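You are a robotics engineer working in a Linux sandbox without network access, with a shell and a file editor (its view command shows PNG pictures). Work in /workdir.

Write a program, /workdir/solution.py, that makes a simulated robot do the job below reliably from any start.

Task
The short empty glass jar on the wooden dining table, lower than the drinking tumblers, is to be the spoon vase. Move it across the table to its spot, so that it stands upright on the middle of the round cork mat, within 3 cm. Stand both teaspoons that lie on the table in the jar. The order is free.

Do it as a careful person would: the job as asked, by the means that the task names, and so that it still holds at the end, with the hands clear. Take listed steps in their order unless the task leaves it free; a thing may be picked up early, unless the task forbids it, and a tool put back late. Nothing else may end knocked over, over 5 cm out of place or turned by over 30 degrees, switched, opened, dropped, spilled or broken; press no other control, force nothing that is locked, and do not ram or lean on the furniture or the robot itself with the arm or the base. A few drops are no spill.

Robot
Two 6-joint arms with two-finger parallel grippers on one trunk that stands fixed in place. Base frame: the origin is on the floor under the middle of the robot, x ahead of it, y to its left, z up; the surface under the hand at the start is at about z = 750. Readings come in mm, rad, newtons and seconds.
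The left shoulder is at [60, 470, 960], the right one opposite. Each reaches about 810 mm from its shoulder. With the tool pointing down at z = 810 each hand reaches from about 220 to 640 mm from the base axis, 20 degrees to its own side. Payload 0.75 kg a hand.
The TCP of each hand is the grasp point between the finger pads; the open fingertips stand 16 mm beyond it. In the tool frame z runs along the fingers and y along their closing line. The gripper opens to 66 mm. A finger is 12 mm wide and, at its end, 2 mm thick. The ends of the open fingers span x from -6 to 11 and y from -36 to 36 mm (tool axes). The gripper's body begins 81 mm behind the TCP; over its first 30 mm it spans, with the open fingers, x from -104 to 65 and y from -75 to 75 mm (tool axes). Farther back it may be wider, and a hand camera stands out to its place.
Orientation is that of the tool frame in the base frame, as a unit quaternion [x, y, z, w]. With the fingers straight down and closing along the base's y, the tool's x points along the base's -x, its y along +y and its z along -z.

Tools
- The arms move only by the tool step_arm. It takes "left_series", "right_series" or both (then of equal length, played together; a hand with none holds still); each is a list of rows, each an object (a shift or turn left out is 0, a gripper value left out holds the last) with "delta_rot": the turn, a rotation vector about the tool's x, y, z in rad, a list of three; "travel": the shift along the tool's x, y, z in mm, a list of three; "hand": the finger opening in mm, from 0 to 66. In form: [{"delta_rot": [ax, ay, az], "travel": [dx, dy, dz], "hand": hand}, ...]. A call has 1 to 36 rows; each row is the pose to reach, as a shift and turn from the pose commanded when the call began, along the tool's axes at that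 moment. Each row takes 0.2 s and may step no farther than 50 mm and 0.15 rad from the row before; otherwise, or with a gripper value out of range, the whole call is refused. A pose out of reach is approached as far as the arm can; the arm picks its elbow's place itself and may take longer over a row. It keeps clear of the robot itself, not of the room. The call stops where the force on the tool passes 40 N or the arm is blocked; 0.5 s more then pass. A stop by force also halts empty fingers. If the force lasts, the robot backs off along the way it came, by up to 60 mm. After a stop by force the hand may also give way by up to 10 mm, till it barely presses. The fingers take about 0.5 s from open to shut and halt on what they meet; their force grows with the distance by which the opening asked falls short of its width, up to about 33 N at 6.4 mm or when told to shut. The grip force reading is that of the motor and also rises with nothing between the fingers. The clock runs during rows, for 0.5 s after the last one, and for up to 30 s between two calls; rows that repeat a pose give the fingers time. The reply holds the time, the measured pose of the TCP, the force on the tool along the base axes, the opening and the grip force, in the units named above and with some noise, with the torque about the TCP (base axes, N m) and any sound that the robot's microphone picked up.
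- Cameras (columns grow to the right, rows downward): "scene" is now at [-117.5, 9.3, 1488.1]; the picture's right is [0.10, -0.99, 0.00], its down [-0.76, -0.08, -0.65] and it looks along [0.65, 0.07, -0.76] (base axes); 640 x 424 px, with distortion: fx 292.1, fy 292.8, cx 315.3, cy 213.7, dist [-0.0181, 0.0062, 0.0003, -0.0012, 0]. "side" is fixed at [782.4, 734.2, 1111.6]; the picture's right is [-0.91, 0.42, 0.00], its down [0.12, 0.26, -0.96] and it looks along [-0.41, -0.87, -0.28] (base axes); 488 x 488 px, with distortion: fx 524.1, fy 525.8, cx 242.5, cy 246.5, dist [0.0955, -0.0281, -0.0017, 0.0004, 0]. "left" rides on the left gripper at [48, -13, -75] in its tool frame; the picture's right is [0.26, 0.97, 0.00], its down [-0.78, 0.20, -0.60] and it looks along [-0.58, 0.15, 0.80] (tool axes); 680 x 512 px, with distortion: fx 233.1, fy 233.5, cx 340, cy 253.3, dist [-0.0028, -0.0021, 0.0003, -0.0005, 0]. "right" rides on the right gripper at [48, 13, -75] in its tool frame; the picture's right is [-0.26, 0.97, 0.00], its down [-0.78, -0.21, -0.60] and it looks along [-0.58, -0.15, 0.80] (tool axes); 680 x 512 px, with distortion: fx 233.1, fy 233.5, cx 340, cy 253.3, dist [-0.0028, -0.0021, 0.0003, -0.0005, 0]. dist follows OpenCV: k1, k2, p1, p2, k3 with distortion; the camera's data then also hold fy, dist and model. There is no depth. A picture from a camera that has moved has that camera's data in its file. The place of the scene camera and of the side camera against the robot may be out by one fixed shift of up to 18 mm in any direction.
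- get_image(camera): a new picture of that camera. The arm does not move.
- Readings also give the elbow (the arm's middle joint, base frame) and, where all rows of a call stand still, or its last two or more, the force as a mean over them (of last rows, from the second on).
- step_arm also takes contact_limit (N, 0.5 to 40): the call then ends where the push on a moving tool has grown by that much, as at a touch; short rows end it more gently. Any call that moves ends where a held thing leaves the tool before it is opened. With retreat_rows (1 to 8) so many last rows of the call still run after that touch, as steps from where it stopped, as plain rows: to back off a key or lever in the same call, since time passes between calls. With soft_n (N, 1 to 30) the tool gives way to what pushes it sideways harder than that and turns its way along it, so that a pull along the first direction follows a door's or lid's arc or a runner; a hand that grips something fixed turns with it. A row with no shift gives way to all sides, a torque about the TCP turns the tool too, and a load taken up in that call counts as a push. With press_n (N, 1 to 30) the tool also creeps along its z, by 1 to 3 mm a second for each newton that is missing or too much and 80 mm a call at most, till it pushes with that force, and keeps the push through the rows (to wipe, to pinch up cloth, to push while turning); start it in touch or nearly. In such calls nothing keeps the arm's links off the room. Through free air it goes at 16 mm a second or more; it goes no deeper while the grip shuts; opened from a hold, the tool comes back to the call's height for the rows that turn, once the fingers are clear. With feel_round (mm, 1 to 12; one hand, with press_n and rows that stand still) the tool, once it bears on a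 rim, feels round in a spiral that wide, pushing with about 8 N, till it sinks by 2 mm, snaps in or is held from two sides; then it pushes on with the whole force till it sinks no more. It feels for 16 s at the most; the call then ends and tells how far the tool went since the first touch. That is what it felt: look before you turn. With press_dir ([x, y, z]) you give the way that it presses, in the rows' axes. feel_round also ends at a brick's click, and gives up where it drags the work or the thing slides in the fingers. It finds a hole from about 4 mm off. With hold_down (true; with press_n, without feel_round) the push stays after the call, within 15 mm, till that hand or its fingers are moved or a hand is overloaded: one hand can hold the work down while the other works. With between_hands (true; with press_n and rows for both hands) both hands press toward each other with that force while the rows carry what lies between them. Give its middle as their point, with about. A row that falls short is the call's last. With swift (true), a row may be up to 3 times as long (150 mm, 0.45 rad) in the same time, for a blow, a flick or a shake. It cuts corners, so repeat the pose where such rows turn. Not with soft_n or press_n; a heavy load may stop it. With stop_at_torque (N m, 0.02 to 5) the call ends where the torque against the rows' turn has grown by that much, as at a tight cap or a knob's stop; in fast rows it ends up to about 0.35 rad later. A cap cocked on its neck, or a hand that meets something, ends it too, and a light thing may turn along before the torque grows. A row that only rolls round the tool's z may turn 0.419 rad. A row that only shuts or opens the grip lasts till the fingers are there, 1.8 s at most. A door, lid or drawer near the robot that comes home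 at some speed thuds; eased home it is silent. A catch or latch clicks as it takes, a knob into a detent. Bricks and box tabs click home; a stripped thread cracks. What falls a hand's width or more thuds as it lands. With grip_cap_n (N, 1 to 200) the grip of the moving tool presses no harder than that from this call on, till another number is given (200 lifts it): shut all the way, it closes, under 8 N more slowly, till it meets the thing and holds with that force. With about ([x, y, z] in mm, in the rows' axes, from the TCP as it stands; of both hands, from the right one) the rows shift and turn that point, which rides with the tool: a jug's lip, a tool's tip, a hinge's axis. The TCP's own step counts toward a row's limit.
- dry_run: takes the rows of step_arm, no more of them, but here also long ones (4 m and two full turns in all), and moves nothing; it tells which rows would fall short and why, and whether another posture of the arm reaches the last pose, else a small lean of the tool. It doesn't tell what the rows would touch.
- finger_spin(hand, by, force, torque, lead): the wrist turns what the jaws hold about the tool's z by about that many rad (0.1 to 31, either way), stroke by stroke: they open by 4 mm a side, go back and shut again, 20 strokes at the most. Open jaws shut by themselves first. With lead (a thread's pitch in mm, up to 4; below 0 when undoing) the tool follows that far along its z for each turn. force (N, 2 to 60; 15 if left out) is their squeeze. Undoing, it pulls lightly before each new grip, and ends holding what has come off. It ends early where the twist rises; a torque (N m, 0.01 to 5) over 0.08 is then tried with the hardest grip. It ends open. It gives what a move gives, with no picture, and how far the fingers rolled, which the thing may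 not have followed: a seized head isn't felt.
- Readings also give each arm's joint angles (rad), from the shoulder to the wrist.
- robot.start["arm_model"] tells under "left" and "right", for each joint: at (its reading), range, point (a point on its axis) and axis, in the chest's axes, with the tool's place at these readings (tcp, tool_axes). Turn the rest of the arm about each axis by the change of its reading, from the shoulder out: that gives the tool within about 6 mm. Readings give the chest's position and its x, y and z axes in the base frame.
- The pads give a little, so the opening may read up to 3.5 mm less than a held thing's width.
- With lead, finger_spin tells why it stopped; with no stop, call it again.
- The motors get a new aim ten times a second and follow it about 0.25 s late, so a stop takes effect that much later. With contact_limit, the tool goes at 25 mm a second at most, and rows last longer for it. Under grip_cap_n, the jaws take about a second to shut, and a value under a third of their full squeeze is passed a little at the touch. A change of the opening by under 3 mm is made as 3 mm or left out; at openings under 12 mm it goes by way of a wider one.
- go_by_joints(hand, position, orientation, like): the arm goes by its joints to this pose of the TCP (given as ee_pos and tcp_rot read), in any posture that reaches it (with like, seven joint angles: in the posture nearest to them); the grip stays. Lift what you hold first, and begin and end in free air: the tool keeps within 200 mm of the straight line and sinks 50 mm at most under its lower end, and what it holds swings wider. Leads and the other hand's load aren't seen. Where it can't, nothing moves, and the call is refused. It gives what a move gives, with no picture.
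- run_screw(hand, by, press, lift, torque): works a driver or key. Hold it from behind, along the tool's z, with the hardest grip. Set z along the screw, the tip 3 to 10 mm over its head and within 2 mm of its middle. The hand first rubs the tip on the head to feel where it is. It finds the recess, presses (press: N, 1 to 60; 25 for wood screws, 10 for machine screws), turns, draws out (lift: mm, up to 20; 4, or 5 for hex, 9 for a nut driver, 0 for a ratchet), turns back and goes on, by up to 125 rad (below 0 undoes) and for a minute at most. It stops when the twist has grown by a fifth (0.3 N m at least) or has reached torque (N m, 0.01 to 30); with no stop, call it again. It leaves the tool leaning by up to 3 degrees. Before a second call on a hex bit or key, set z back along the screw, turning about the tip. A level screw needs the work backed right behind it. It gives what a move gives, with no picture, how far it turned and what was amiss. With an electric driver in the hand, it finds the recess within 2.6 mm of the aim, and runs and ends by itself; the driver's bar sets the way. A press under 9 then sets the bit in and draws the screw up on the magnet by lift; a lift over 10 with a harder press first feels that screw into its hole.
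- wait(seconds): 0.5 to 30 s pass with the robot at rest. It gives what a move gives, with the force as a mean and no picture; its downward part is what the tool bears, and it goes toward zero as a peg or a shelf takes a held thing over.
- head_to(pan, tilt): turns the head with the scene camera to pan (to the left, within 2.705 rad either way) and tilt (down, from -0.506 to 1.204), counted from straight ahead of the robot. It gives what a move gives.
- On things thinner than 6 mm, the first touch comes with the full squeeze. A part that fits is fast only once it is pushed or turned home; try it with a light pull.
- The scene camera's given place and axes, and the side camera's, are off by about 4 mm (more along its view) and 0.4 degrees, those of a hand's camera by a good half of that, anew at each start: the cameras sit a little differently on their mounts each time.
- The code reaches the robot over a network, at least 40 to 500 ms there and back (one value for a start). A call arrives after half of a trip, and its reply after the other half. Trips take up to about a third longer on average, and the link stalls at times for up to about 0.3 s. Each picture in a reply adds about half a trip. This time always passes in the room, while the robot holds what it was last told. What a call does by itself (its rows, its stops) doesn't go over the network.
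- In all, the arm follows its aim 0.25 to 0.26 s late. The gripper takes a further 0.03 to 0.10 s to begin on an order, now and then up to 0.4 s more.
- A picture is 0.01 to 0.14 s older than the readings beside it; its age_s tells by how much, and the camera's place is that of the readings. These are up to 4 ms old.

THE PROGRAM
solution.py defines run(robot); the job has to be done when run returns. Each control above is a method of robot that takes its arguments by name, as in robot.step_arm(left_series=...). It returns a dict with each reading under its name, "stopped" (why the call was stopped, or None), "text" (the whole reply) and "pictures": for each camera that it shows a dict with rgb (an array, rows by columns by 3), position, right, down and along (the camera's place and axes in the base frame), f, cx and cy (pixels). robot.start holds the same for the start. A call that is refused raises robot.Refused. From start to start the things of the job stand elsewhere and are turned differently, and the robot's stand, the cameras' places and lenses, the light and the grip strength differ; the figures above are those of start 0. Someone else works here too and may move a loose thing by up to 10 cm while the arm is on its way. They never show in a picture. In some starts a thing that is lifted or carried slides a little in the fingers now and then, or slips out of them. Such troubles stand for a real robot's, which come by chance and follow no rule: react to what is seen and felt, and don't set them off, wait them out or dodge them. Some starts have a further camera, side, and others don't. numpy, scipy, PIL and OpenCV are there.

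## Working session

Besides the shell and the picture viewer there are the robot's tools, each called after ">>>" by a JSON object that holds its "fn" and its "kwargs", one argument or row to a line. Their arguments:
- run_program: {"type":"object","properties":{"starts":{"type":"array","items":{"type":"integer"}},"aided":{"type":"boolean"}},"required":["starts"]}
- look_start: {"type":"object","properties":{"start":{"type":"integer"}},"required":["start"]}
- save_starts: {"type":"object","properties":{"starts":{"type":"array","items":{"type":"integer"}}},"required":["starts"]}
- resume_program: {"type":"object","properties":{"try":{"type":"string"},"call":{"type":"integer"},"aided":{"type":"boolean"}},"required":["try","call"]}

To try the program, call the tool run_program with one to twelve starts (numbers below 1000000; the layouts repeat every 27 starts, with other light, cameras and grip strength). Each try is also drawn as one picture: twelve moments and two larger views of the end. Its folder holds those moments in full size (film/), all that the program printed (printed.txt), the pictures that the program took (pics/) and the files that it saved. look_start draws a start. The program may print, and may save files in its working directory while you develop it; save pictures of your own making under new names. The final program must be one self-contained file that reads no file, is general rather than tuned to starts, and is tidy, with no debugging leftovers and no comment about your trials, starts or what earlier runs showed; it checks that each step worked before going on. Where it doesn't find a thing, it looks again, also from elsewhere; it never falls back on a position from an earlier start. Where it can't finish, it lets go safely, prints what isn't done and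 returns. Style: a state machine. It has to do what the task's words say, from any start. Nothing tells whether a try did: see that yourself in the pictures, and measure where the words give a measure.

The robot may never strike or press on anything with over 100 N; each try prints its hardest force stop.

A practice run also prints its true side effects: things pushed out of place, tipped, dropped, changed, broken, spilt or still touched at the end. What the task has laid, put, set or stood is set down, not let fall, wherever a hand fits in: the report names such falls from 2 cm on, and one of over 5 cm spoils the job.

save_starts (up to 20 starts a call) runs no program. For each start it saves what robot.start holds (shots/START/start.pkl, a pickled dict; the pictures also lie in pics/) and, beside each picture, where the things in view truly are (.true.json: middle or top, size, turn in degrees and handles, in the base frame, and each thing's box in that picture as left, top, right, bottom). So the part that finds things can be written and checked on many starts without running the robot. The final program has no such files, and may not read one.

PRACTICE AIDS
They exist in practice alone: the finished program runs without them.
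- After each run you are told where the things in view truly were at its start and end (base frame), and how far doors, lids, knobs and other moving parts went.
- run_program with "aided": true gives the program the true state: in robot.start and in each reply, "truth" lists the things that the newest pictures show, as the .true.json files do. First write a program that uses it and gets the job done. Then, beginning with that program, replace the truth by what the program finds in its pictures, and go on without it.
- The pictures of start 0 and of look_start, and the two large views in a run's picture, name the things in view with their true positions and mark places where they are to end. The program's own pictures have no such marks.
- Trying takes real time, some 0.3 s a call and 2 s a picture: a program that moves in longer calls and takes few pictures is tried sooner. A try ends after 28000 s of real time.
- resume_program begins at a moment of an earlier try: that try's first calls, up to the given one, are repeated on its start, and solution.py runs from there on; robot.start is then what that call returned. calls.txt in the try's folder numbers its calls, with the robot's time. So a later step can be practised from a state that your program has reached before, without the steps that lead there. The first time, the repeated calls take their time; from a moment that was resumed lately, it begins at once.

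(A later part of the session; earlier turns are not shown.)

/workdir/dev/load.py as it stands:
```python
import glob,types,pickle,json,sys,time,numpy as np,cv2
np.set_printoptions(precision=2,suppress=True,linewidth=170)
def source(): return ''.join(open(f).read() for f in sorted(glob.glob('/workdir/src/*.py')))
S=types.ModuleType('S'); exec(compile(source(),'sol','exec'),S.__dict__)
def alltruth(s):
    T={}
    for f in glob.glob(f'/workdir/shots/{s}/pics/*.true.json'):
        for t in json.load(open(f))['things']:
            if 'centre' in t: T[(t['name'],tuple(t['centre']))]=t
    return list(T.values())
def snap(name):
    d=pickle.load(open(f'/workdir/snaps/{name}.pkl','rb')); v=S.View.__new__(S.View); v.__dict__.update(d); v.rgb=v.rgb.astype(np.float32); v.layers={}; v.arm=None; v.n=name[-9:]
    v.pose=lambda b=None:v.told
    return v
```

```bash
cd /workdir && cat src/b_vision.py
```

```text
# ------------------------------------------------------------------------------- shapes

def membership(labels):
    """A points x parts matrix that tells to which part of an outline each point belongs."""
    return (np.array(labels)[:, None] == np.unique(labels)).astype(float)


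class Shape:
    """What a thing looks like.

    outline(eye) gives points on its outline and their tangents, in the shape's own frame,
    running counter-clockwise as seen from the eye (K x 3, so K outlines at once).
    contrast(step) tells how much a step in (light, steel, cork), inside less outside, is
    its edge; from clear_edge on it stands out. The outline is right to within roughness.
    It is searched for on a grid of places and yaws. A find, and the twins that it could be
    mistaken for, are refined by turns.
    """

    clear_edge, roughness = 0.1, 0.5
    grid_step, yaws, turns, twins = 3.5, np.zeros(1), np.zeros(1), ()


class Mat(Shape):
    clear_edge, grid_step = 0.08, 6.0
    parts = membership(np.arange(40) // 8)

    def outline(self, eye):
        a = np.linspace(0, 2 * np.pi, 40, endpoint=False)
        points = np.c_[MAT_RADIUS * np.cos(a), MAT_RADIUS * np.sin(a), np.full(40, MAT_HEIGHT)]
        return points[None], np.c_[-np.sin(a), np.cos(a), 0 * a][None]

    def contrast(self, step):
        return np.maximum(step[..., 2] + 0.3 * step[..., 0], -0.5 * step[..., 1])


class Spoon(Shape):
    grid_step, yaws, turns = 3.0, degrees(0, 354, 6), degrees(-4, 4, 2)
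    twins = (make_pose(axes=about_z(np.pi)),)
    END_WIDTH, NECK_WIDTH, NECK_X, BOWL_WIDTH = 7.7, 3.6, 28.0, 14.7  # half widths
    HANDLE_Z = 3.0
    TAPER = 2 * (END_WIDTH - NECK_WIDTH) / (SPOON_HALF + NECK_X)

    def __init__(self, first=-SPOON_HALF, bowl_z=6.5):
        x = np.linspace(4 - SPOON_HALF, self.NECK_X - 4, 10)
        width = np.interp(x, (-SPOON_HALF, self.NECK_X), (self.END_WIDTH, self.NECK_WIDTH))
        side = np.c_[x, -width, np.full(10, self.HANDLE_Z)]
        a = np.linspace(-2.5, 2.5, 13)
        length = (SPOON_HALF - self.NECK_X) / 2
        bowl = np.c_[SPOON_HALF + length * (np.cos(a) - 1), self.BOWL_WIDTH * np.sin(a),
                     np.full(13, bowl_z)]
        end = [(-SPOON_HALF, y, self.HANDLE_Z) for y in (-2.5, 0, 2.5)]
        points = np.vstack([side, side * (1, -1, 1), bowl, end])
        tangents = np.vstack([[(1, 0, 0)] * 10, [(-1, 0, 0)] * 10,
                              np.c_[-np.sin(a), self.BOWL_WIDTH / length * np.cos(a), 0 * a],
                              [(0, -1, 0)] * 3])
        wanted = points[:, 0] >= first
        self.points, self.tangents = points[wanted], tangents[wanted]
        self.parts = membership(np.repeat(range(6), (10, 10, 4, 5, 4, 3))[wanted])

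    def outline(self, eye):
        return self.points[None], self.tangents * np.sign(eye[:, 2])[:, None, None]

    def contrast(self, step):
        return step[..., 1]


class Vessel(Shape):
    """An upright body of revolution, from its profile and the number of points per piece."""

    def __init__(self, profile, counts, clear_edge, darker=0.0, lighter=0.0, greyer=0.0):
        self.radius, self.z = np.array(profile, float).T
        self.counts, self.clear_edge = counts, clear_edge
        self.darker, self.lighter, self.greyer = darker, lighter, greyer
        self.parts = membership(np.arange(2 * sum(counts)) * 6 // (2 * sum(counts)))

    def outline(self, eye):
        radius, z = self.radius, self.z
        flare = np.diff(radius) / np.diff(z)
        away = np.maximum(np.hypot(eye[:, :1], eye[:, 1:2]), 1.0)
        grazing = np.arccos(np.clip((radius[:-1] + flare * (eye[:, 2:] - z[:-1])) / away, -1, 1))
        facing = np.arctan2(eye[:, 1:2], eye[:, :1])
        lowest = np.pi * (eye[:, 2:] < 0)  # where the outline crosses the foot's rim
        shares = (np.arange(self.counts[0]) + 0.5) / self.counts[0]
        reach = shares * np.abs(grazing[:, 1:2] - lowest)
        ring = (reach > np.abs(grazing[:, :1] - lowest)).astype(int)

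        def place(r, height, angle):
            r, height, angle = np.broadcast_arrays(r, height, facing + angle)
            return np.stack([r * np.cos(angle), r * np.sin(angle), height], -1)

        def half(side, ahead):
            share = (np.arange(self.counts[0]) + 0.5 + ahead) / self.counts[0]
            angle = lowest + share * (grazing[:, 1:2] - lowest)
            pieces = [place(radius[ring], z[ring], side * angle)]
            for k, count in enumerate(self.counts[1:], 1):
                share = (np.arange(count) + 0.5 + ahead) / count
                pieces.append(place(radius[k] + share * (radius[k + 1] - radius[k]),
                                    z[k] + share * (z[k + 1] - z[k]), side * grazing[:, k:k + 1]))
            return np.concatenate(pieces, 1)

        points = np.concatenate([half(1, 0), half(-1, 0)], 1)
        return points, 10 * (np.concatenate([half(1, 0.02), half(-1, -0.02)], 1) - points)

    def contrast(self, step):
        light, steel = step[..., 0], step[..., 1]
        return np.maximum(-self.darker * light, self.lighter * light + self.greyer * steel)


class FallenVessel(Vessel):
    """The same on its side, with its mouth towards x."""

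    roughness = 0.9
    grid_step, yaws, turns = 6.0, degrees(0, 350, 10), degrees(-8, 8, 2)
    twins = (make_pose((-22, 0, 0), about_z(np.pi)),)

    def foot(self):
        return make_pose((-self.z[-1] / 2, 0, self.radius.max()), about_y(np.pi / 2))

    def outline(self, eye):
        points, tangents = super().outline(carry(invert(self.foot), eye))
        return carry(self.foot, points), tangents @ self.foot[:3, :3].T

    def contrast(self, step):
        return 2 * step[..., 2] - step[..., 0]


class Fingertips(Shape):
    clear_edge = 0.5

    def __init__(self, opening):
        y = opening / 2
        corners = np.array([(14.4, y + 12, -10), (9.1, y + 1, 16), (9.1, y, 16), (-0.7, y, 16),
                            (-5.6, y, -10)])
        edges = ((0, 1, (0.3, 0.5, 0.7, 0.9)), (2, 3, (0.3, 0.5, 0.7)), (3, 4, (0.15, 0.3, 0.45)))
        points = np.array([corners[a] + k * (corners[b] - corners[a])
                           for a, b, shares in edges for k in shares])
        tangents = np.array([corners[b] - corners[a] for a, b, shares in edges for _ in shares])
        self.points = np.vstack([points, points * (1, -1, 1)])
        self.tangents = np.vstack([tangents, tangents * (-1, 1, -1)]) / 20
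        self.parts = membership(np.arange(20) // 10)

    def outline(self, eye):
        return self.points[None], self.tangents[None]

    def contrast(self, step):
        return -step[..., 0]


MAT, SPOON = Mat(), Spoon()
HELD_SPOON = Spoon(first=-20.0, bowl_z=4.5)
JAR = Vessel(JAR_PROFILE, (5, 8, 2, 2), clear_edge=0.1, darker=1.0, lighter=0.3)
FALLEN_JAR = FallenVessel(JAR_PROFILE, (3, 7, 3, 3), clear_edge=0.06)
TUMBLER = Vessel(((28, 0), (29, 4), (33.3, 115)), (1, 14), clear_edge=0.1, darker=0.8, lighter=1.0)
SHAKER = Vessel(((18, 0), (19, 4), (22, 35), (16, 66), (18, 77)), (3, 4, 4, 1), clear_edge=0.2,
                darker=1.0, greyer=2.0)


# ------------------------------------------------------------------------------- vision

FINGER_SHADOW = np.array([(-1, 0, 16), (9, 0, 16), (17, 23, -29), (28, 22, -43), (28, 45, -52),
                          (10, 45, -70), (-24, 0, -72), (-24, 0, -56)], float)


class View:
    """One picture. For a hand camera, arm is the arm that carries it."""

    def __init__(self, picture, arms, camera, fingers_hide=True):
        self.name = camera
        self.arm = arms.get(camera)
        self.readings = {arm: arm.q.copy() for arm in arms.values()}
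        u, _, v = np.linalg.svd(np.array([picture[k] for k in ("right", "down", "along")]).T)
        self.told = make_pose(picture["position"], u @ v)
        self.focal = np.array([picture["f"], picture.get("fy", picture["f"])])
        self.centre = np.array([picture["cx"], picture["cy"]])
        self.distortion = np.array(picture.get("dist", np.zeros(5)), float)
        self.rgb = np.asarray(picture["rgb"], np.float32)[..., :3]
        self.free = np.ones(self.rgb.shape[:2], np.float32)
        self.layers = {}
        if self.arm:
            self.mount = invert(self.arm.chain.forward(self.arm.q)) @ self.told
            if fingers_hide:
                self.hide_fingers(self.arm.belief)
        else:
            black = ((self.rgb.max(-1) < 90) & (np.ptp(self.rgb, axis=-1) < 22)).astype(np.uint8)
            black = cv2.morphologyEx(black, cv2.MORPH_OPEN, np.ones((9, 9), np.uint8))
            self.free -= cv2.dilate(black, np.ones((7, 7), np.uint8))

    def hide_fingers(self, belief):
        to_camera = invert(nudged(self.mount, belief[self.name + " camera"]))
        for side in (1, -1):
            v = carry(to_camera, (FINGER_SHADOW + (0, self.arm.opening / 2, 0)) * (1, side, 1))
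            corners = (v[:, :2] / v[:, 2:] * self.focal + self.centre).round().astype(np.int32)
            cv2.fillPoly(self.free, [corners], 0)
        self.free = cv2.erode(self.free, np.ones((11, 11), np.uint8))

    def pose(self, belief):
        if not self.arm:
            return nudged(self.told, belief[self.name + " camera"])
        tool = self.arm.tool(belief, self.readings[self.arm])
        return tool @ nudged(self.mount, belief[self.name + " camera"])

    def unknowns(self):
        return {self.name + " camera"} | (self.arm.unknowns() if self.arm else set())

    def pixels(self, points):
        """Where points given in the camera's frame show."""
        depth = np.maximum(points[..., 2], 1.0)
        x, y = points[..., 0] / depth, points[..., 1] / depth
        k1, k2, p1, p2, k3 = self.distortion.tolist()
        r = np.minimum(x * x + y * y, 4.0)
        scale = 1 + r * (k1 + r * (k2 + r * k3))
        distorted = np.stack([x * scale + 2 * p1 * x * y + p2 * (r + 2 * x * x),
                              y * scale + 2 * p2 * x * y + p1 * (r + 2 * y * y)], -1)
        return distorted * self.focal + self.centre

    def sample(self, pixels, blur):
        """(light, steel, cork, free) at these pixels (K x M x 2); free is 0 where nothing shows."""
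        blur = round(blur, 1)
        if blur not in self.layers:
            rgb = cv2.GaussianBlur(self.rgb, (0, 0), blur)
            red, green, blue = np.moveaxis(rgb, -1, 0)
            self.layers[blur] = np.dstack([np.log(rgb.mean(-1) + 10), (blue - 0.65 * red) / 100,
                                           np.log((green + 15) / (red + 15)), self.free])
        return cv2.remap(self.layers[blur], pixels.astype(np.float32), None, cv2.INTER_LINEAR,
                         borderMode=cv2.BORDER_CONSTANT)

    def trace(self, shape, poses):
        """A shape's outline at poses in the camera's frame: points, pixels, outward normals."""
        axes, places = poses[:, :3, :3].transpose(0, 2, 1), poses[:, None, :3, 3]
        points, tangents = shape.outline(-np.einsum("kij,kj->ki", axes, places[:, 0]))
        seen = points @ axes + places
        pixels = self.pixels(seen)
        along = self.pixels(seen + 0.2 * tangents @ axes) - pixels
        along /= np.linalg.norm(along, axis=-1, keepdims=True) + 1e-9
        return points, pixels, np.stack([-along[..., 1], along[..., 0]], -1)

    def scores(self, shape, poses, slack):
        """How well the shape shows at each pose in the camera's frame, give or take slack mm."""
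        scale = self.focal[0] / max(np.median(np.linalg.norm(poses[:, :3, 3], axis=1)), 60.0)
        blur = max(0.5, 0.5 * slack * scale)
        scores = []
        for first in range(0, len(poses), 8000):
            _, pixels, normals = self.trace(shape, poses[first:first + 8000])
            across = normals * (0.4 + blur)
            along = across[..., ::-1] * (1, -1)
            inside, outside, beyond, ahead, behind = (
                self.sample(pixels + offset, blur)
                for offset in (-across, across, 3 * across, along, -along))
            free = np.minimum(inside[..., 3], beyond[..., 3]) > 0.99
            edge = shape.contrast(inside - outside)
            clutter = sum(np.maximum(shape.contrast(step), shape.contrast(-step))
                          for step in (ahead - behind, outside - beyond))
            support = free * np.tanh(edge / (shape.clear_edge + clutter))
            parts = (support @ shape.parts + 0.4) / (free @ shape.parts + 1)
            whole = support.sum(1) / np.maximum(free.sum(1), 0.75 * free.shape[1])
            weakest = np.sort(parts, 1)[:, :2].mean(1)
            scores.append(np.sqrt(np.maximum(whole, 0) * np.maximum(weakest, 0)))
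        return np.concatenate(scores)

    def change(self, earlier):
        """How much each pixel has changed since a view from the same place, from 0 to 1."""
        now, before = (np.log(cv2.GaussianBlur(view.rgb, (0, 0), 0.6) + 25)
                       for view in (self, earlier))
        now -= np.median(now - before, axis=(0, 1))
        near = cv2.getStructuringElement(cv2.MORPH_CROSS, (3, 3))
        change = np.maximum(now - cv2.dilate(before, near), cv2.erode(before, near) - now).max(-1)
        return cv2.GaussianBlur(np.maximum(change, 0) / (np.abs(change) + 0.15), (0, 0), 0.6)

    def without(self, earlier):
        """A copy in which what an earlier view showed alike is hidden."""
        changed = (cv2.blur(self.change(earlier), (9, 9)) > 0.15).astype(np.uint8)
        other = copy.copy(self)
        other.free, other.layers = self.free * cv2.dilate(changed, np.ones((19, 19), np.uint8)), {}
        return other

    def newcomer(self, earlier, shape, poses):
        """How well the shape, at poses in the camera's frame, fits what an earlier view lacks."""
        layers = np.dstack([self.change(earlier), self.free])
        _, pixels, normals = self.trace(shape, poses)
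        margin = max(2.0, 4.5 * self.focal[0] / np.median(poses[:, 2, 3]))
        inside, outside = (cv2.remap(layers, (pixels + k * normals).astype(np.float32), None,
                                     cv2.INTER_LINEAR) for k in (-0.7, margin))
        return ((inside - outside)[..., 0] * np.minimum(inside, outside)[..., 1]).mean(1)

    def bars(self, lines):
        """How well a narrow bar shows along lines of points (K x M x 3) in the camera's frame.

        Gives the points' pixels, the support at each, and a bar's half width in pixels.
        """
        pixels = self.pixels(lines)
        along = pixels[:, -1:] - pixels[:, :1]
        half = Spoon.END_WIDTH * self.focal[0] / np.median(lines[..., 2]) + 1.5
        length = np.linalg.norm(along, axis=-1, keepdims=True) + 1e-6
        across = half * along[..., ::-1] * (1, -1) / length
        middle, left, right = (self.sample(pixels + k * across, half / 6) for k in (0, 1, -1))
        left_step, right_step = (middle - left)[..., :3], (middle - right)[..., :3]
        larger = np.maximum(np.linalg.norm(left_step, axis=-1), np.linalg.norm(right_step, axis=-1))
        ridge = np.maximum(np.sum(left_step * right_step, -1), 0) / (larger + 1e-6)
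        return pixels, np.tanh((ridge / 0.2) ** 2) * (np.minimum(left, right)[..., 3] > 0.99), half

    def edges(self, shape, pose, reach):
        """The strongest edge within reach pixels of each point of the outline.

        Gives the points, their edges' pixels, the normals, and the edges' strength, which
        is below 0 where a point is hidden.
        """
        points, pixels, normals = (a[0] for a in self.trace(shape, pose[None]))
        offsets = np.arange(-reach - 1.5, reach + 1.6, 0.5)
        profile = self.sample(pixels[:, None] + normals[:, None] * offsets[:, None], 0.7)
        strength = shape.contrast(profile[:, :-4] - profile[:, 4:]) / shape.clear_edge
        offsets = offsets[2:-2]
        best = 1 + np.argmax((strength * np.exp(-0.5 * (offsets / reach) ** 2))[:, 1:-1], 1)
        before, peak, after = (strength[np.arange(len(best)), best + k] for k in (-1, 0, 1))
        fine = np.clip(0.5 * (before - after) / np.minimum(before - 2 * peak + after, -1e-6), -1, 1)
        found = pixels + normals * (offsets[best] + 0.5 * fine)[:, None]
        free = profile[..., 3].min(1) > 0.99
        return points, found, normals, np.where(free, np.maximum(peak, 0), -1.0)


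def poses_at(places, yaws):
    """Upright poses at all these places, each with all these yaws."""
    poses = np.array([make_pose(axes=about_z(yaw)) for yaw in yaws])[None].repeat(len(places), 0)
    poses[..., :3, 3] = np.asarray(places)[:, None]
    return poses.reshape(-1, 4, 4)


def bare_table(x, y):
    return np.full(np.shape(x), TABLE_Z)


def grid(area, step, floor):
    x, y = np.meshgrid(*(np.arange(low, high + 0.01, step) for low, high in area), indexing="ij")
    return np.stack([x, y, floor(x, y)], -1)


def around(place, radius):
    return tuple((centre - radius, centre + radius) for centre in place[:2])


def runs_on(view, pose):
    """Whether a piece of cutlery, at this pose in the camera's frame, is longer than a spoon."""
    beyond, handle = (-88, 88), (-60, -45, -30, -15)
    probes = [[(x, y, Spoon.HANDLE_Z) for y in (-20, -3, 0, 3, 20)] for x in beyond + handle]
    _, steel, _, free = np.moveaxis(view.sample(view.pixels(carry(pose, probes)), 0.7), -1, 0)
    ridge = (steel[:, 1:-1].max(1) - np.maximum(steel[:, 0], steel[:, -1])) * free.min(1)
    return ridge[:2].max() > max(2 * SPOON.clear_edge, 0.36 * np.median(ridge[2:]))


def search(view, belief, shape, area, count, floor):
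    """The likeliest places of a shape that rests in an area, as (score, pose), best first.

    floor gives the height of the surface at places.
    """
    to_camera = invert(view.pose(belief))
    step = shape.grid_step
    places = grid(area, step, floor)
    if shape is SPOON:
        flat = view.sample(view.pixels(carry(to_camera, places + Spoon.HANDLE_Z * UP)), 0.7)
        ridge = cv2.morphologyEx(flat[..., 1].copy(), cv2.MORPH_TOPHAT, np.ones((7, 7), np.uint8))
        ridge *= cv2.erode(flat[..., 3], np.ones((3, 3), np.uint8))
        places = places.reshape(-1, 3)[np.argsort(-ridge, axis=None)[:500 + ridge.size // 20]]
    poses = poses_at(places.reshape(-1, 3), shape.yaws)
    scores = view.scores(shape, to_camera @ poses, step)
    found = []
    for _ in range(count + 3):
        best = poses[np.argmax(scores)]
        scores[np.linalg.norm(poses[:, :3, 3] - best[:3, 3], axis=1) < 32] = -1
        close = np.concatenate([
            poses_at(grid(around(pose[:, 3], 2 * step), step / 3, floor).reshape(-1, 3),
                     heading(pose[:, 0]) + shape.turns)
            for pose in [best] + [best @ twin for twin in shape.twins]])
        fine = view.scores(shape, to_camera @ close, step / 2)
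        best = close[np.argmax(fine)]
        if not (shape is SPOON and runs_on(view, to_camera @ best)):
            found.append((float(fine.max()), best))
    return sorted(found, key=lambda entry: -entry[0])[:count]


def leaning_handles():
    """Points along the handle, top first, for each way that a spoon can lean in the jar."""
    tips = [(x, y, JAR_FLOOR) for x in range(-28, 1, 4) for y in range(-20, 21, 4)
            if np.hypot(x, y) < 29]
    lines = []
    for tip, rim in itertools.product(np.array(tips), (JAR_MOUTH - 6, JAR_MOUTH - 2)):
        along = (rim, 0, JAR_HEIGHT) - tip
        lines.append(tip + np.outer(np.linspace(138, 55, 14), along / np.linalg.norm(along)))
    return np.concatenate([lines @ about_z(angle).T for angle in np.arange(0, 360, 4) * DEG])


def clearest_bars(bars, least):
    """The indices of the lines that show in several views at once, one for each bar."""
    while True:
        scores = np.mean([support.mean(1) for _, support, _ in bars], 0)
        best = np.argmax(scores)
        if scores[best] < least:
            return
        yield best
        for pixels, support, half in bars:
            apart = np.linalg.norm(pixels[:, :, None] - pixels[best], axis=-1).min(-1)
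            support *= apart > 1.3 * half
```

```bash
cd /workdir && ls runs | grep 024 | head -20; grep -n '' runs/*024_start125*/printed.txt | sed -n '1,400p' | grep -E '#(19[0-9]|20[0-9]|21[0-9]) ' | cut -c1-200 | head -80; cat dev/wrap.py
```

```text
024_start119
024_start120
024_start121
024_start122
024_start123
024_start124
024_start125
024_start126
024_start127
024_start128
024_start129
024_start130


# ======================================================================= dev wrapper
import pickle as _pk, time as _tm, traceback as _tb
np.set_printoptions(precision=1,suppress=True,linewidth=200)
_L=[]; _OUT=[]; _TRUTH={}; _T=[0]
def say(*a): _OUT.append(f'{_T[0]:6.1f} #{len(_L)} '+' '.join(str(x) for x in a))
class _Rec:
    def __init__(s,r): s._r=r; s.Refused=r.Refused; s.start=r.start; s._note(r.start)
    def _note(s,rep):
        _T[0]=rep.get('t',_T[0])
        if rep.get('truth'):
            for n in {t['name'] for t in rep['truth']}: _TRUTH[n]=[t for t in rep['truth'] if t['name']==n and 'centre' in t]
    def __getattr__(s,n):
        def f(**k):
            try: rep=getattr(s._r,n)(**k)
            except s.Refused as e: _L.append((n,k,str(e))); raise
            _L.append((n,k,rep)); s._note(rep)
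            if rep.get('stopped'): say('STOPPED',rep['stopped'][:110])
            return rep
        return f
def _wrap(cls,name,after=None,before=None):
    o=getattr(cls,name) if cls else globals()[name]
    def f(*a,**k):
        if before: before(*a,**k)
        r=o(*a,**k)
        if after: after(r,*a,**k)
        return r
    f.__name__=name
    if cls: setattr(cls,name,f)
    else: globals()[name]=f
def _err(thing,b):
    p=thing.pose(b); key={'mat':'cork trivet','jar':'empty jelly jar','spoon':'teaspoon'}[thing.name]
    c=p[:3,3]+p[:3,2]*{'mat':6,'jar':44,'spoon':3.5}[thing.name]-p[:3,2]*10*(thing.shape is FALLEN_JAR)
    T=_TRUTH.get(key)
    if not T: return f'at {c}'
    t=min(T,key=lambda t:np.linalg.norm(c-t['centre'])); o=f'at {c} err {c-t["centre"]}'
    if thing.name=='spoon' and not thing.holder: o+=f' yaw {(heading(p[:,0])/DEG-t["yaw"]+180)%360-180:.1f}'
    return o
_M=[None]; _S=[None]
def _set(p):
    s=p.settings
    return [np.arccos(-s[0][2,2]),np.pi*(s[0][1,1]<0),heading(s[1][0][:,1])-np.pi/2,heading(s[1][-1][:,0])] if np.ndim(s[0])==2 else s[:4]
_wrap(Match,'__init__',lambda r,m,*a,**k:_M.__setitem__(0,m))
_wrap(None,'search',lambda r,v,b,sh,area,n,fl:say('  search',v.name,{FALLEN_JAR:'fallen',MAT:'mat',JAR:'jar',SPOON:'spoon',SHAKER:'shaker',TUMBLER:'tumbler'}[sh],*[f'{s:.2f}@{p[0,3]:.0f},{p[1,3]:.0f}' for s,p in r]) if n>1 else None)
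_wrap(None,'track',lambda r,b,v,t,*a,**k:say('  track',v.name,t.name+('-fallen' if a[0] is FALLEN_JAR else ''),r,f'q{_M[0].quality:.2f} v{_M[0].visible:.2f}','MOVED' if b.mean is _M[0].belief.mean and r else '',_err(t,b),('inhand '+str(b[t.name]*[1,1,1,57,57,57])) if t.holder else ''))
_wrap(Job,'measure_mount',lambda r,j,v:say('  mount',v.name,f'q{_M[0].quality:.2f}',j.belief[v.name+' camera'][:3],'joints',j.belief[v.name+' joints']/DEG))
_wrap(Job,'choose',lambda p,j,why,*a:say('  plan',why,p.arm.side,f'cost {p.cost:.1f}',[int(np.round(np.ravel(x)[0]/(DEG if abs(np.ravel(x)[0])<7 else 1))) for x in _set(p)],np.round(p.start/DEG).astype(int)))
_wrap(Job,'measure_held_spoon',lambda r,j,*a:say('  held',_err(j.spoon,j.belief),'tip',carry(j.spoon.pose(j.belief),SPOON_TIP)-j.place(j.jar)))
_wrap(Job,'find_bystanders',lambda r,j,*a:say('  bystanders',[tuple(int(x) for x in o[:3]) for o in r],'true',[t['centre'][:2] for k in ('salt shaker','pepper shaker') for t in _TRUTH.get(k,[])]))
_cb=clearest_bars
def clearest_bars(bars,least):
    cp=[(a,b.copy(),c) for a,b,c in bars]; o=[]
    for i in itertools.islice(_cb(cp,0.),3): o.append(' '.join(f'{b[i].mean():.2f}' for _,b,_ in cp)+f' {LEANING_HANDLES[i,0].round()}')
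    say('  bars',*o,'true',[t['centre'] for t in _TRUTH.get('teaspoon',[])]); return _cb(bars,least)
_wrap(Arm,'aim_at',lambda r,a,q:say('    aim_at',a.side))
_wrap(Arm,'move',lambda r,a,g,**k:say('    move',a.side[0],np.round(a.tool()[:3,3]).astype(int),'miss',a.miss(g),f'rot{np.linalg.norm(difference(g,a.tool())[3:])/DEG:.1f}','lag',np.round((a.q-a.aim)*1000).astype(int),f'w{a.opening:.1f}'))
_wrap(Arm,'swing',lambda r,a,g:say('    swing',a.side,a.tool()[:3,3],'dq',np.round((a.q-g)*1000).astype(int),f'w{a.opening:.1f}'))
_wrap(Arm,'grip',lambda r,a,w:say('    grip',a.side,w,a.opening,'F',_L[-1][2][a.side+'_finger_force']))
_wrap(Arm,'touch_down',lambda r,a,g,b:say('  touch',r,a.miss(g)))
_wrap(Setback,'__init__',lambda r,e,m:say('SETBACK',m))
for _n in 'begin survey calibrate approach_jar grip_jar carry_jar stand_jar set_jar seek_spoon approach_spoon grip_spoon carry_spoon stand_spoon count_spoons let_go'.split():
    if hasattr(Job,_n): _wrap(Job,_n,before=lambda j,_n=_n:say('STATE',_n))
_run=run
def run(robot,save=True):
    t0=_tm.process_time()
    try: _run(_Rec(robot))
    except Exception:
        say(_tb.format_exc()); print(_tb.format_exc()[-600:])
    say('cpu',_tm.process_time()-t0)
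    if save:
        open('log.txt','w').write('\n'.join(_OUT)+'\n'); _pk.dump((robot.start,_L),open('log.pkl','wb'))
```

```bash
cd /workdir && grep -vE '^ *[0-9.]+ #[0-9]+     ' runs/024_start125/log.txt | awk '{n=substr($2,2)+0; if (n>=170 && n<=240) print}' | cut -c1-200; python3 dev/replay.py 024_start125 204 4 "(220,100,240,180)" 1
```

```text
 332.2 #171   search left spoon 0.72@511,207 0.21@522,163 0.21@532,297
 332.2 #171   track left spoon True q1.00 v1.00  at [511.3 206.7 753.5] err [-2.7 -2.3  0.5] yaw 0.1 
 332.2 #171   plan the spoon left cost 6.0 [-52, -4, 0, 0] [ 30  35  64   0  78 -49]
 332.2 #171 STATE grip_spoon
 337.7 #174   track left spoon True q1.00 v0.58  at [511.1 206.9 753.5] err [-2.9 -2.1  0.5] yaw 0.1 
 340.3 #177   track left spoon True q1.00 v0.58  at [511.3 206.8 753.5] err [-2.7 -2.2  0.5] yaw 0.1 
 344.6 #181   touch True [-1.4 -0.4 -1.5]
 347.8 #183 STATE carry_spoon
 347.8 #183   plan the jar's mouth left cost 4.4 [-30, 8] [ 58  27  84  58 -33 -56]
 358.0 #185 STATE stand_spoon
 358.0 #185   plan a place to look from right cost 1.1 [90, 50] [ 13  26  72  51  75 -87]
 363.6 #187   search right jar 0.64@527,-50 0.34@529,-17 0.31@523,-74
 363.6 #187   track right jar True q0.96 v0.68  at [527.9 -44.8 806.1] err [-2.1 -0.8  0.1] 
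 365.8 #190   held at [530.9 -46.2 948.2] err [-3.1  1.8  0.2] tip [ -3.2   4.2 114.6]
 374.9 #195 STATE count_spoons
 374.9 #195   plan a place to look from left cost 1.6 [-48, 40] [49 13 88 -3 38 -1]
 380.3 #197   plan a place to look from right cost 1.7 [42, 40] [ 42   1 103   1  36   1]
 384.5 #199   search left jar 0.60@526,-44 0.30@547,-63 0.22@507,-28
 384.5 #199   track left jar True q0.74 v1.00  at [527.8 -44.7 806.1] err [-2.2 -0.7  0.1] 
 390.9 #201   search right jar 0.71@526,-45 0.29@547,-29 0.26@517,-92
 390.9 #201   track right jar True q0.79 v1.00  at [527.7 -44.8 806.1] err [-2.3 -0.8  0.1] 
 396.6 #203   bars 1.00 0.94 0.99 [ 32.  23. 133.] 0.71 0.56 0.71 [ 34. -19. 136.] 0.36 0.10 0.20 [ 38.   1. 131.] true [[536.0, -50.0, 829.0], [542.0, -43.0, 831.0]]
 396.6 #203 STATE survey
 396.6 #204   search scene mat 0.73@527,-40 0.23@519,-48 0.23@519,-48
 396.6 #204   track scene mat True q0.95 v1.00  at [526.6 -40.4 755.8] err [-2.4 -0.4 -0.2] 
 396.6 #204   search scene jar 0.74@526,-45 0.25@507,-61 0.25@507,-61
 396.6 #204   search scene fallen 0.64@556,-45 0.63@520,-45 0.30@520,-63
 396.6 #204   track scene jar False q0.53 v1.00  at [527.7 -44.8 806.1] err [-2.3 -0.8  0.1] 
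 396.6 #204   track scene jar-fallen True q0.72 v1.00 MOVED at [558.9 -47.6 793.1] err [ 28.9  -3.6 -12.9] 
 396.6 #204   search scene shaker 0.79@644,-258 0.77@643,-319 0.56@622,-251
 396.6 #204   search scene tumbler 0.60@851,-408 0.52@891,-431 0.51@503,-43
 396.6 #204   bystanders [(644, -258, 24), (642, -318, 24), (850, -407, 35)] true [[651.0, -320.0], [651.0, -260.0]]
 396.6 #204 STATE approach_jar
 396.6 #204 SETBACK no hand can get at the jar
 396.6 #204 STATE let_go
 396.6 #204 STATE survey
 396.6 #205   search scene mat 0.73@529,-40 0.24@519,-48 0.24@519,-48
 396.6 #205   track scene mat True q0.95 v1.00  at [526.6 -40.4 755.8] err [-2.4 -0.4 -0.2] 
 396.6 #205   search scene jar 0.46@540,-46 0.25@583,-50 0.20@530,-62
 396.6 #205   search scene fallen 0.62@565,-47 0.61@561,-45 0.30@535,-61
 396.6 #205   track scene jar False q0.56 v1.00  at [558.9 -47.6 793.1] err [ 28.9  -3.6 -12.9] 
 396.6 #205   track scene jar-fallen False q0.56 v1.00  at [558.9 -47.6 793.1] err [ 28.9  -3.6 -12.9] 
 396.6 #205   track scene jar-fallen True q0.66 v1.00  at [560.1 -47.7 791.6] err [ 30.1  -3.7 -14.4] 
 396.6 #205   search scene shaker 0.79@644,-258 0.77@643,-319 0.55@622,-251
 396.6 #205   search scene tumbler 0.61@848,-406 0.52@901,-422 0.52@497,-43
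 396.6 #205   bystanders [(644, -258, 24), (642, -318, 24), (848, -406, 35)] true [[651.0, -320.0], [651.0, -260.0]]
 396.6 #205 STATE approach_jar
 396.6 #205 SETBACK no hand can get at the jar
 396.6 #205 STATE let_go
 396.6 #205 STATE survey
 396.6 #206   search scene mat 0.73@527,-40 0.24@519,-48 0.24@519,-48
 396.6 #206   track scene mat True q0.95 v1.00  at [526.6 -40.4 755.8] err [-2.4 -0.4 -0.2] 
 396.6 #206   search scene jar 0.47@540,-46 0.26@569,-47 0.20@533,-64
 396.6 #206   search scene fallen 0.62@562,-45 0.61@536,-43 0.29@538,-67
 396.6 #206   track scene jar False q0.56 v1.00  at [560.1 -47.7 791.6] err [ 30.1  -3.7 -14.4] 
 396.6 #206   track scene jar-fallen True q0.66 v1.00  at [561.1 -47.7 790.3] err [ 31.1  -3.7 -15.7] 
 396.6 #206   search scene shaker 0.79@644,-259 0.77@643,-319 0.55@622,-251
 396.6 #206   search scene tumbler 0.61@848,-406 0.51@891,-417 0.51@497,-43
 396.6 #206   bystanders [(644, -259, 24), (642, -318, 24), (848, -406, 35)] true [[651.0, -320.0], [651.0, -260.0]]
 396.6 #206 STATE approach_jar
 396.6 #206 SETBACK no hand can get at the jar
 396.6 #206 STATE let_go
 396.6 #206 STATE survey
 396.6 #207   search scene mat 0.73@529,-40 0.24@519,-48 0.24@519,-48
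 396.6 #207   track scene mat True q0.95 v1.00  at [526.6 -40.4 755.9] err [-2.4 -0.4 -0.1] 
 396.6 #207   search scene jar 0.55@532,-45 0.26@581,-49 0.19@532,-64
 396.6 #207   search scene fallen 0.65@559,-45 0.32@537,-65 0.32@537,-65
 396.6 #207   track scene jar False q0.56 v1.00  at [561.1 -47.8 790.3] err [ 31.1  -3.8 -15.7] 
 396.6 #207   track scene jar-fallen True q0.66 v1.00  at [561.9 -47.7 789.3] err [ 31.9  -3.7 -16.7] 
 396.6 #207   search scene shaker 0.79@644,-259 0.77@643,-319 0.54@622,-251
 396.6 #207   search scene tumbler 0.60@848,-406 0.52@891,-417 0.52@497,-43
 396.6 #207   bystanders [(644, -259, 24), (642, -318, 24), (848, -406, 35)] true [[651.0, -320.0], [651.0, -260.0]]
 396.6 #207 STATE approach_jar
 396.6 #207 SETBACK no hand can get at the jar
 396.6 #207 STATE let_go
 396.6 #207 STATE survey
 396.6 #208   search scene mat 0.73@529,-40 0.24@519,-48 0.24@519,-48
 396.6 #208   track scene mat True q0.95 v1.00  at [526.6 -40.4 755.9] err [-2.4 -0.4 -0.1] 
 396.6 #208   search scene jar 0.51@532,-45 0.25@583,-50 0.20@536,-64
 396.6 #208   search scene fallen 0.60@563,-47 0.28@537,-63 0.28@537,-63
 396.6 #208   track scene jar False q0.50 v1.00  at [561.9 -47.8 789.3] err [ 31.9  -3.8 -16.7] 
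 396.6 #208   track scene jar-fallen True q0.62 v1.00  at [562.4 -47.8 789. ] err [ 32.4  -3.8 -17. ] 
 396.6 #208   search scene shaker 0.79@644,-258 0.77@643,-319 0.55@622,-251
 396.6 #208   search scene tumbler 0.60@848,-406 0.52@891,-417 0.51@497,-43
 396.6 #208   bystanders [(644, -258, 24), (642, -318, 24), (848, -406, 35)] true [[651.0, -320.0], [651.0, -260.0]]
 396.6 #208 STATE approach_jar
 396.6 #208 SETBACK no hand can get at the jar
 396.6 #208 STATE let_go
 396.6 #208 STATE survey
 396.6 #209   search scene mat 0.73@527,-40 0.24@519,-48 0.24@519,-48
 396.6 #209   track scene mat True q0.95 v1.00  at [526.6 -40.4 755.9] err [-2.4 -0.4 -0.1] 
 396.6 #209   search scene jar 0.46@539,-46 0.25@580,-48 0.19@533,-61
 396.6 #209   search scene fallen 0.61@534,-43 0.60@564,-47 0.30@536,-65
 396.6 #209   track scene jar False q0.59 v1.00  at [562.4 -47.8 788.9] err [ 32.4  -3.8 -17.1] 
 396.6 #209   track scene jar-fallen True q0.84 v1.00 MOVED at [543.7 -44.  791.3] err [ 13.7  -0.  -14.7] 
 396.6 #209   search scene shaker 0.80@644,-258 0.77@642,-319 0.55@622,-251
 396.6 #209   search scene tumbler 0.60@847,-406 0.52@891,-432 0.51@498,-43
 396.6 #209   bystanders [(644, -258, 24), (641, -318, 24), (847, -406, 35)] true [[651.0, -320.0], [651.0, -260.0]]
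 396.6 #209 STATE approach_jar
 396.6 #209   plan the jar right cost 18.3 [55, 0, -190, 173] [  57   44   60  -31   66 -101]
 426.1 #213   search right jar 0.58@527,-42 0.35@482,-35 0.32@636,-51
 426.1 #213   search right fallen 0.55@636,-48 0.45@662,-38 0.35@604,-42
 426.1 #213   track right jar True q0.76 v1.00 MOVED at [528.  -41.8 806.1] err [-2.   2.2  0.1] 
 426.1 #213   plan the jar right cost 7.2 [38, 0, -3, 13] [ 60  32  70 -37  64  77]
 434.7 #214 STATE grip_jar
 438.7 #218   search right jar 0.60@525,-42 0.23@507,-21 0.18@550,-12
 438.7 #218   track right jar True q0.85 v0.76  at [527.  -42.4 806. ] err [-3.   1.6  0. ] 
 442.6 #222   search right jar 0.71@527,-43 0.22@508,-18 0.17@555,-57
 442.6 #222   track right jar True q0.93 v0.79  at [526.9 -42.4 806.1] err [-3.1  1.6  0.1] 
 446.8 #227   search right jar 0.74@526,-42 0.22@509,-18 0.17@554,-24
 446.8 #227   track right jar True q0.88 v0.76  at [526.9 -42.3 806.1] err [-3.1  1.7  0.1] 
 453.0 #232 STATE carry_jar
 456.9 #235 STATE set_jar
 456.9 #235   plan a place to look from left cost 4.7 [-78, 40] [ 31  25  81  34  50 -66]
 462.3 #237   search left mat 0.76@527,-40 0.22@639,-132 0.21@459,-156
 462.3 #237   track left mat True q0.95 v1.00  at [526.8 -40.4 755.8] err [-2.2 -0.4 -0.2] 
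Setback: the right arm stopped in row 10 (right hand): the held thing left the tool; the commanded pose is now the measured one.
Setback: no hand can get at the jar.
 396.6 #204   search scene mat 0.73@527,-40 0.23@519,-48 0.23@519,-48
 396.6 #204   track scene mat True q0.95 v1.00  at [526.6 -40.4 755.8] err [-2.4 -0.4 -0.2] 
 396.6 #204   search scene jar 0.74@526,-45 0.25@507,-61 0.25@507,-61
 396.6 #204   search scene fallen 0.64@556,-45 0.63@520,-45 0.30@520,-63
 396.6 #204   track scene jar False q0.53 v1.00  at [527.7 -44.8 806.1] err [-2.3 -0.8  0.1] 
 396.6 #204   track scene jar-fallen True q0.72 v1.00 MOVED at [558.9 -47.6 793.1] err [ 28.9  -3.6 -12.9] 
 396.6 #204   search scene shaker 0.79@644,-258 0.77@643,-319 0.56@622,-251
 396.6 #204   search scene tumbler 0.60@851,-408 0.52@891,-431 0.51@503,-43
 396.6 #204   bystanders [(644, -258, 24), (642, -318, 24), (850, -407, 35)] true [[651.0, -320.0], [651.0, -260.0]]
 396.6 #204 STATE approach_jar
 396.6 #204 SETBACK no hand can get at the jar
 396.6 #204 STATE let_go
 396.6 #204 STATE survey
```

View /workdir/v/a.jpg

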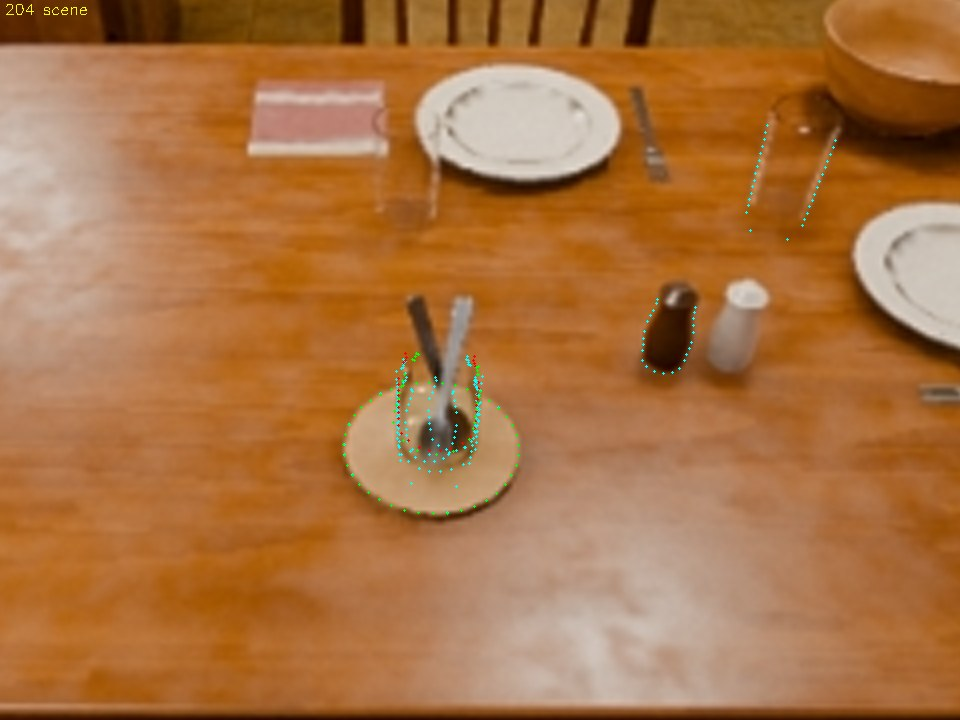

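```bash
cd /workdir && for f in runs/02[0134]_*/log.txt; do grep -E 'track scene jar ' $f | awk -v f=$(basename $(dirname $f)) '{printf "%s:%s ", $6=="True"?"":"F", $7} END {print f}'; done; echo; for f in runs/02[0134]_*/log.txt; do grep -E 'track (left|right) jar ' $f | awk -v f=$(basename $(dirname $f)) '{printf "%s%s ", $6=="True"?"":"F", substr($7,3)} END {print f}'; done
```

```text
:q0.85 :q0.88 :q0.88 :q0.76 020_start61
:q0.97 :q0.97 :q1.00 :q1.00 :q1.00 :q0.97 :q0.97 :q0.97 :q0.97 :q0.97 :q0.97 :q0.97 :q0.97 :q0.97 020_start64
:q0.97 :q0.97 :q1.00 :q0.97 :q0.94 020_start69
:q0.94 :q0.85 :q0.85 :q0.82 020_start70
:q0.88 :q0.94 :q1.00 :q0.88 020_start71
:q0.91 :q0.88 :q0.85 :q0.85 :q0.76 020_start72
:q0.88 :q0.97 :q0.91 :q0.88 020_start75
:q0.97 :q0.94 :q1.00 020_start76
:q0.91 :q0.91 :q0.91 :q0.88 020_start77
:q0.97 :q0.85 :q1.00 :q1.00 :q0.97 020_start78
:q0.97 :q0.97 :q0.97 :q0.82 :q0.82 :q0.82 020_start79
:q0.94 :q0.97 :q0.82 :q0.85 020_start80
:q0.88 :q0.94 :q0.94 :q0.94 :q0.94 :q0.82 021_start34
:q0.94 :q0.94 :q0.94 :q0.94 :q0.71 :q0.74 :q0.65 :q0.74 :q0.76 021_start35
:q0.97 :q0.94 :q0.94 :q0.94 :q0.74 021_start37
:q0.65 :q0.85 :q0.85 :q0.88 :q0.85 021_start38
:q0.82 :q0.94 :q0.79 :q0.91 :q0.85 :q0.91 :q0.82 021_start44
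:q0.88 :q0.94 :q0.88 :q0.79 021_start51
:q0.97 :q0.94 :q0.97 :q0.88 021_start52
:q0.97 :q0.94 :q0.94 :q0.94 :q0.85 021_start76
:q0.91 :q0.88 :q0.88 :q0.91 :q0.97 :q0.97 023_start109
:q0.94 :q0.88 :q0.85 :q0.68 023_start115
:q0.82 :q0.79 :q0.76 :q0.91 :q0.88 :q0.85 :q0.82 :q0.88 :q0.91 :q0.88 :q0.88 023_start119
:q0.82 :q0.97 :q0.68 :q0.62 :q0.62 024_start119
:q1.00 :q0.97 :q0.97 :q0.94 024_start120
:q1.00 :q0.97 :q1.00 :q0.79 024_start121
:q0.74 :q0.97 :q0.97 :q0.91 :q0.74 024_start122
:q0.97 :q0.97 :q1.00 :q0.88 024_start123
:q0.97 :q1.00 :q0.88 :q0.82 :q0.82 024_start124
:q0.85 :q0.94 :q0.97 :q0.91 F:q0.53 F:q0.56 F:q0.56 F:q0.56 F:q0.50 F:q0.59 :q0.76 024_start125
:q0.88 :q0.82 :q0.79 :q0.76 024_start126
:q0.97 :q0.88 :q0.91 :q0.88 024_start127
:q0.97 :q0.94 :q0.85 :q0.82 :q0.65 024_start128
F:q0.44 :q0.88 :q0.97 :q0.88 :q0.85 024_start129
:q0.97 :q0.94 :q0.94 :q0.82 024_start130

.79 .78 .81 .81 .76 .90 .79 .74 .87 .79 .85 020_start61
.76 .76 .97 .91 .85 .82 .94 .91 .79 .85 .88 .85 .71 .88 .82 .82 .92 .82 .85 .82 .85 .82 .82 .82 .74 .65 .74 020_start64
.85 .94 .82 .91 .85 .91 .71 .79 .74 .85 .87 .68 .85 020_start69
.88 .94 .88 .88 .85 .83 .76 .79 .75 .82 .82 020_start70
.88 .94 .91 .94 .88 .80 .82 .79 .83 .68 .76 020_start71
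.85 .97 .77 .94 .82 .87 .85 F.59 .91 .74 .87 .74 .68 020_start72
.94 .74 .94 .88 .85 .90 .82 .91 .77 .85 .79 020_start75
.88 .85 .94 .94 .85 .91 .88 .85 .94 .94 020_start76
.85 .88 .94 .94 .82 .75 .85 .82 .83 .85 .82 020_start77
.79 .88 .79 .82 .91 .85 .91 .87 .91 .79 .77 .82 .82 020_start78
.68 .76 .91 .91 .79 .91 .82 .85 .81 .76 .76 .82 .76 020_start79
.88 .82 .91 .85 .76 .80 .88 .88 .83 .82 .68 020_start80
.79 .85 .88 .92 .82 .82 .82 .87 .74 .71 .88 .88 .68 021_start34
.79 .71 .94 .91 .85 .88 .88 .87 .88 .91 .94 .94 .71 .90 .74 .82 .71 .74 .85 .68 .74 021_start35
.76 .88 .94 .91 .79 .94 .85 .79 .91 .82 .76 021_start37
.91 .91 .85 .91 .88 .87 .71 .79 .85 .82 .90 .79 .85 021_start38
.94 .91 .88 .94 .65 .88 .76 .91 .74 .82 .93 .74 .79 021_start44
.76 .88 .88 .94 .85 .80 .85 .79 .80 .85 .85 021_start51
.68 .82 .88 .85 .91 .77 .82 .85 .83 .82 .82 021_start52
.85 .85 .94 .91 .82 .93 .82 .85 .78 .76 .85 021_start76
.71 .82 .92 .81 .82 .82 .74 .74 .85 .82 .88 023_start109
.76 .81 .88 .92 .85 .87 .76 .74 .84 .82 .74 023_start115
.91 .91 .88 .91 .91 .94 .88 .91 .91 .91 .88 .91 .79 .86 .82 .74 023_start119
.94 .91 .88 .88 .82 .87 .79 .88 .88 .82 .88 .88 .85 .94 .94 .82 024_start119
.91 .88 .88 .88 .82 .80 .79 .76 .81 .79 .76 024_start120
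.82 .91 .88 .88 .85 .93 .79 .79 .77 .71 .82 024_start121
.79 .88 .80 .86 .76 .79 .79 .76 .91 .82 .76 024_start122
.85 .94 .88 .91 .65 .77 .82 .74 .89 .85 .79 024_start123
.88 .91 .88 .88 .88 .91 .85 .93 .82 .79 .67 .82 .88 024_start124
.85 .94 .88 .94 .82 .85 .83 .88 .68 .75 .76 .88 .96 .74 .79 .76 .85 .93 .88 .91 024_start125
.91 .91 .85 .94 .74 .73 .79 .74 .77 .91 .71 024_start126
.91 .79 .89 .85 .76 .79 .88 .82 .85 .79 .79 024_start127
.94 .85 .88 .85 .85 .92 .71 .87 .74 .91 .92 .71 .88 024_start128
.76 .91 .85 .94 .94 .74 .85 .94 .94 .79 .78 .79 .85 .89 .82 .82 024_start129
.85 .82 .88 .94 .85 .82 .91 .79 .80 .82 .79 024_start130
```

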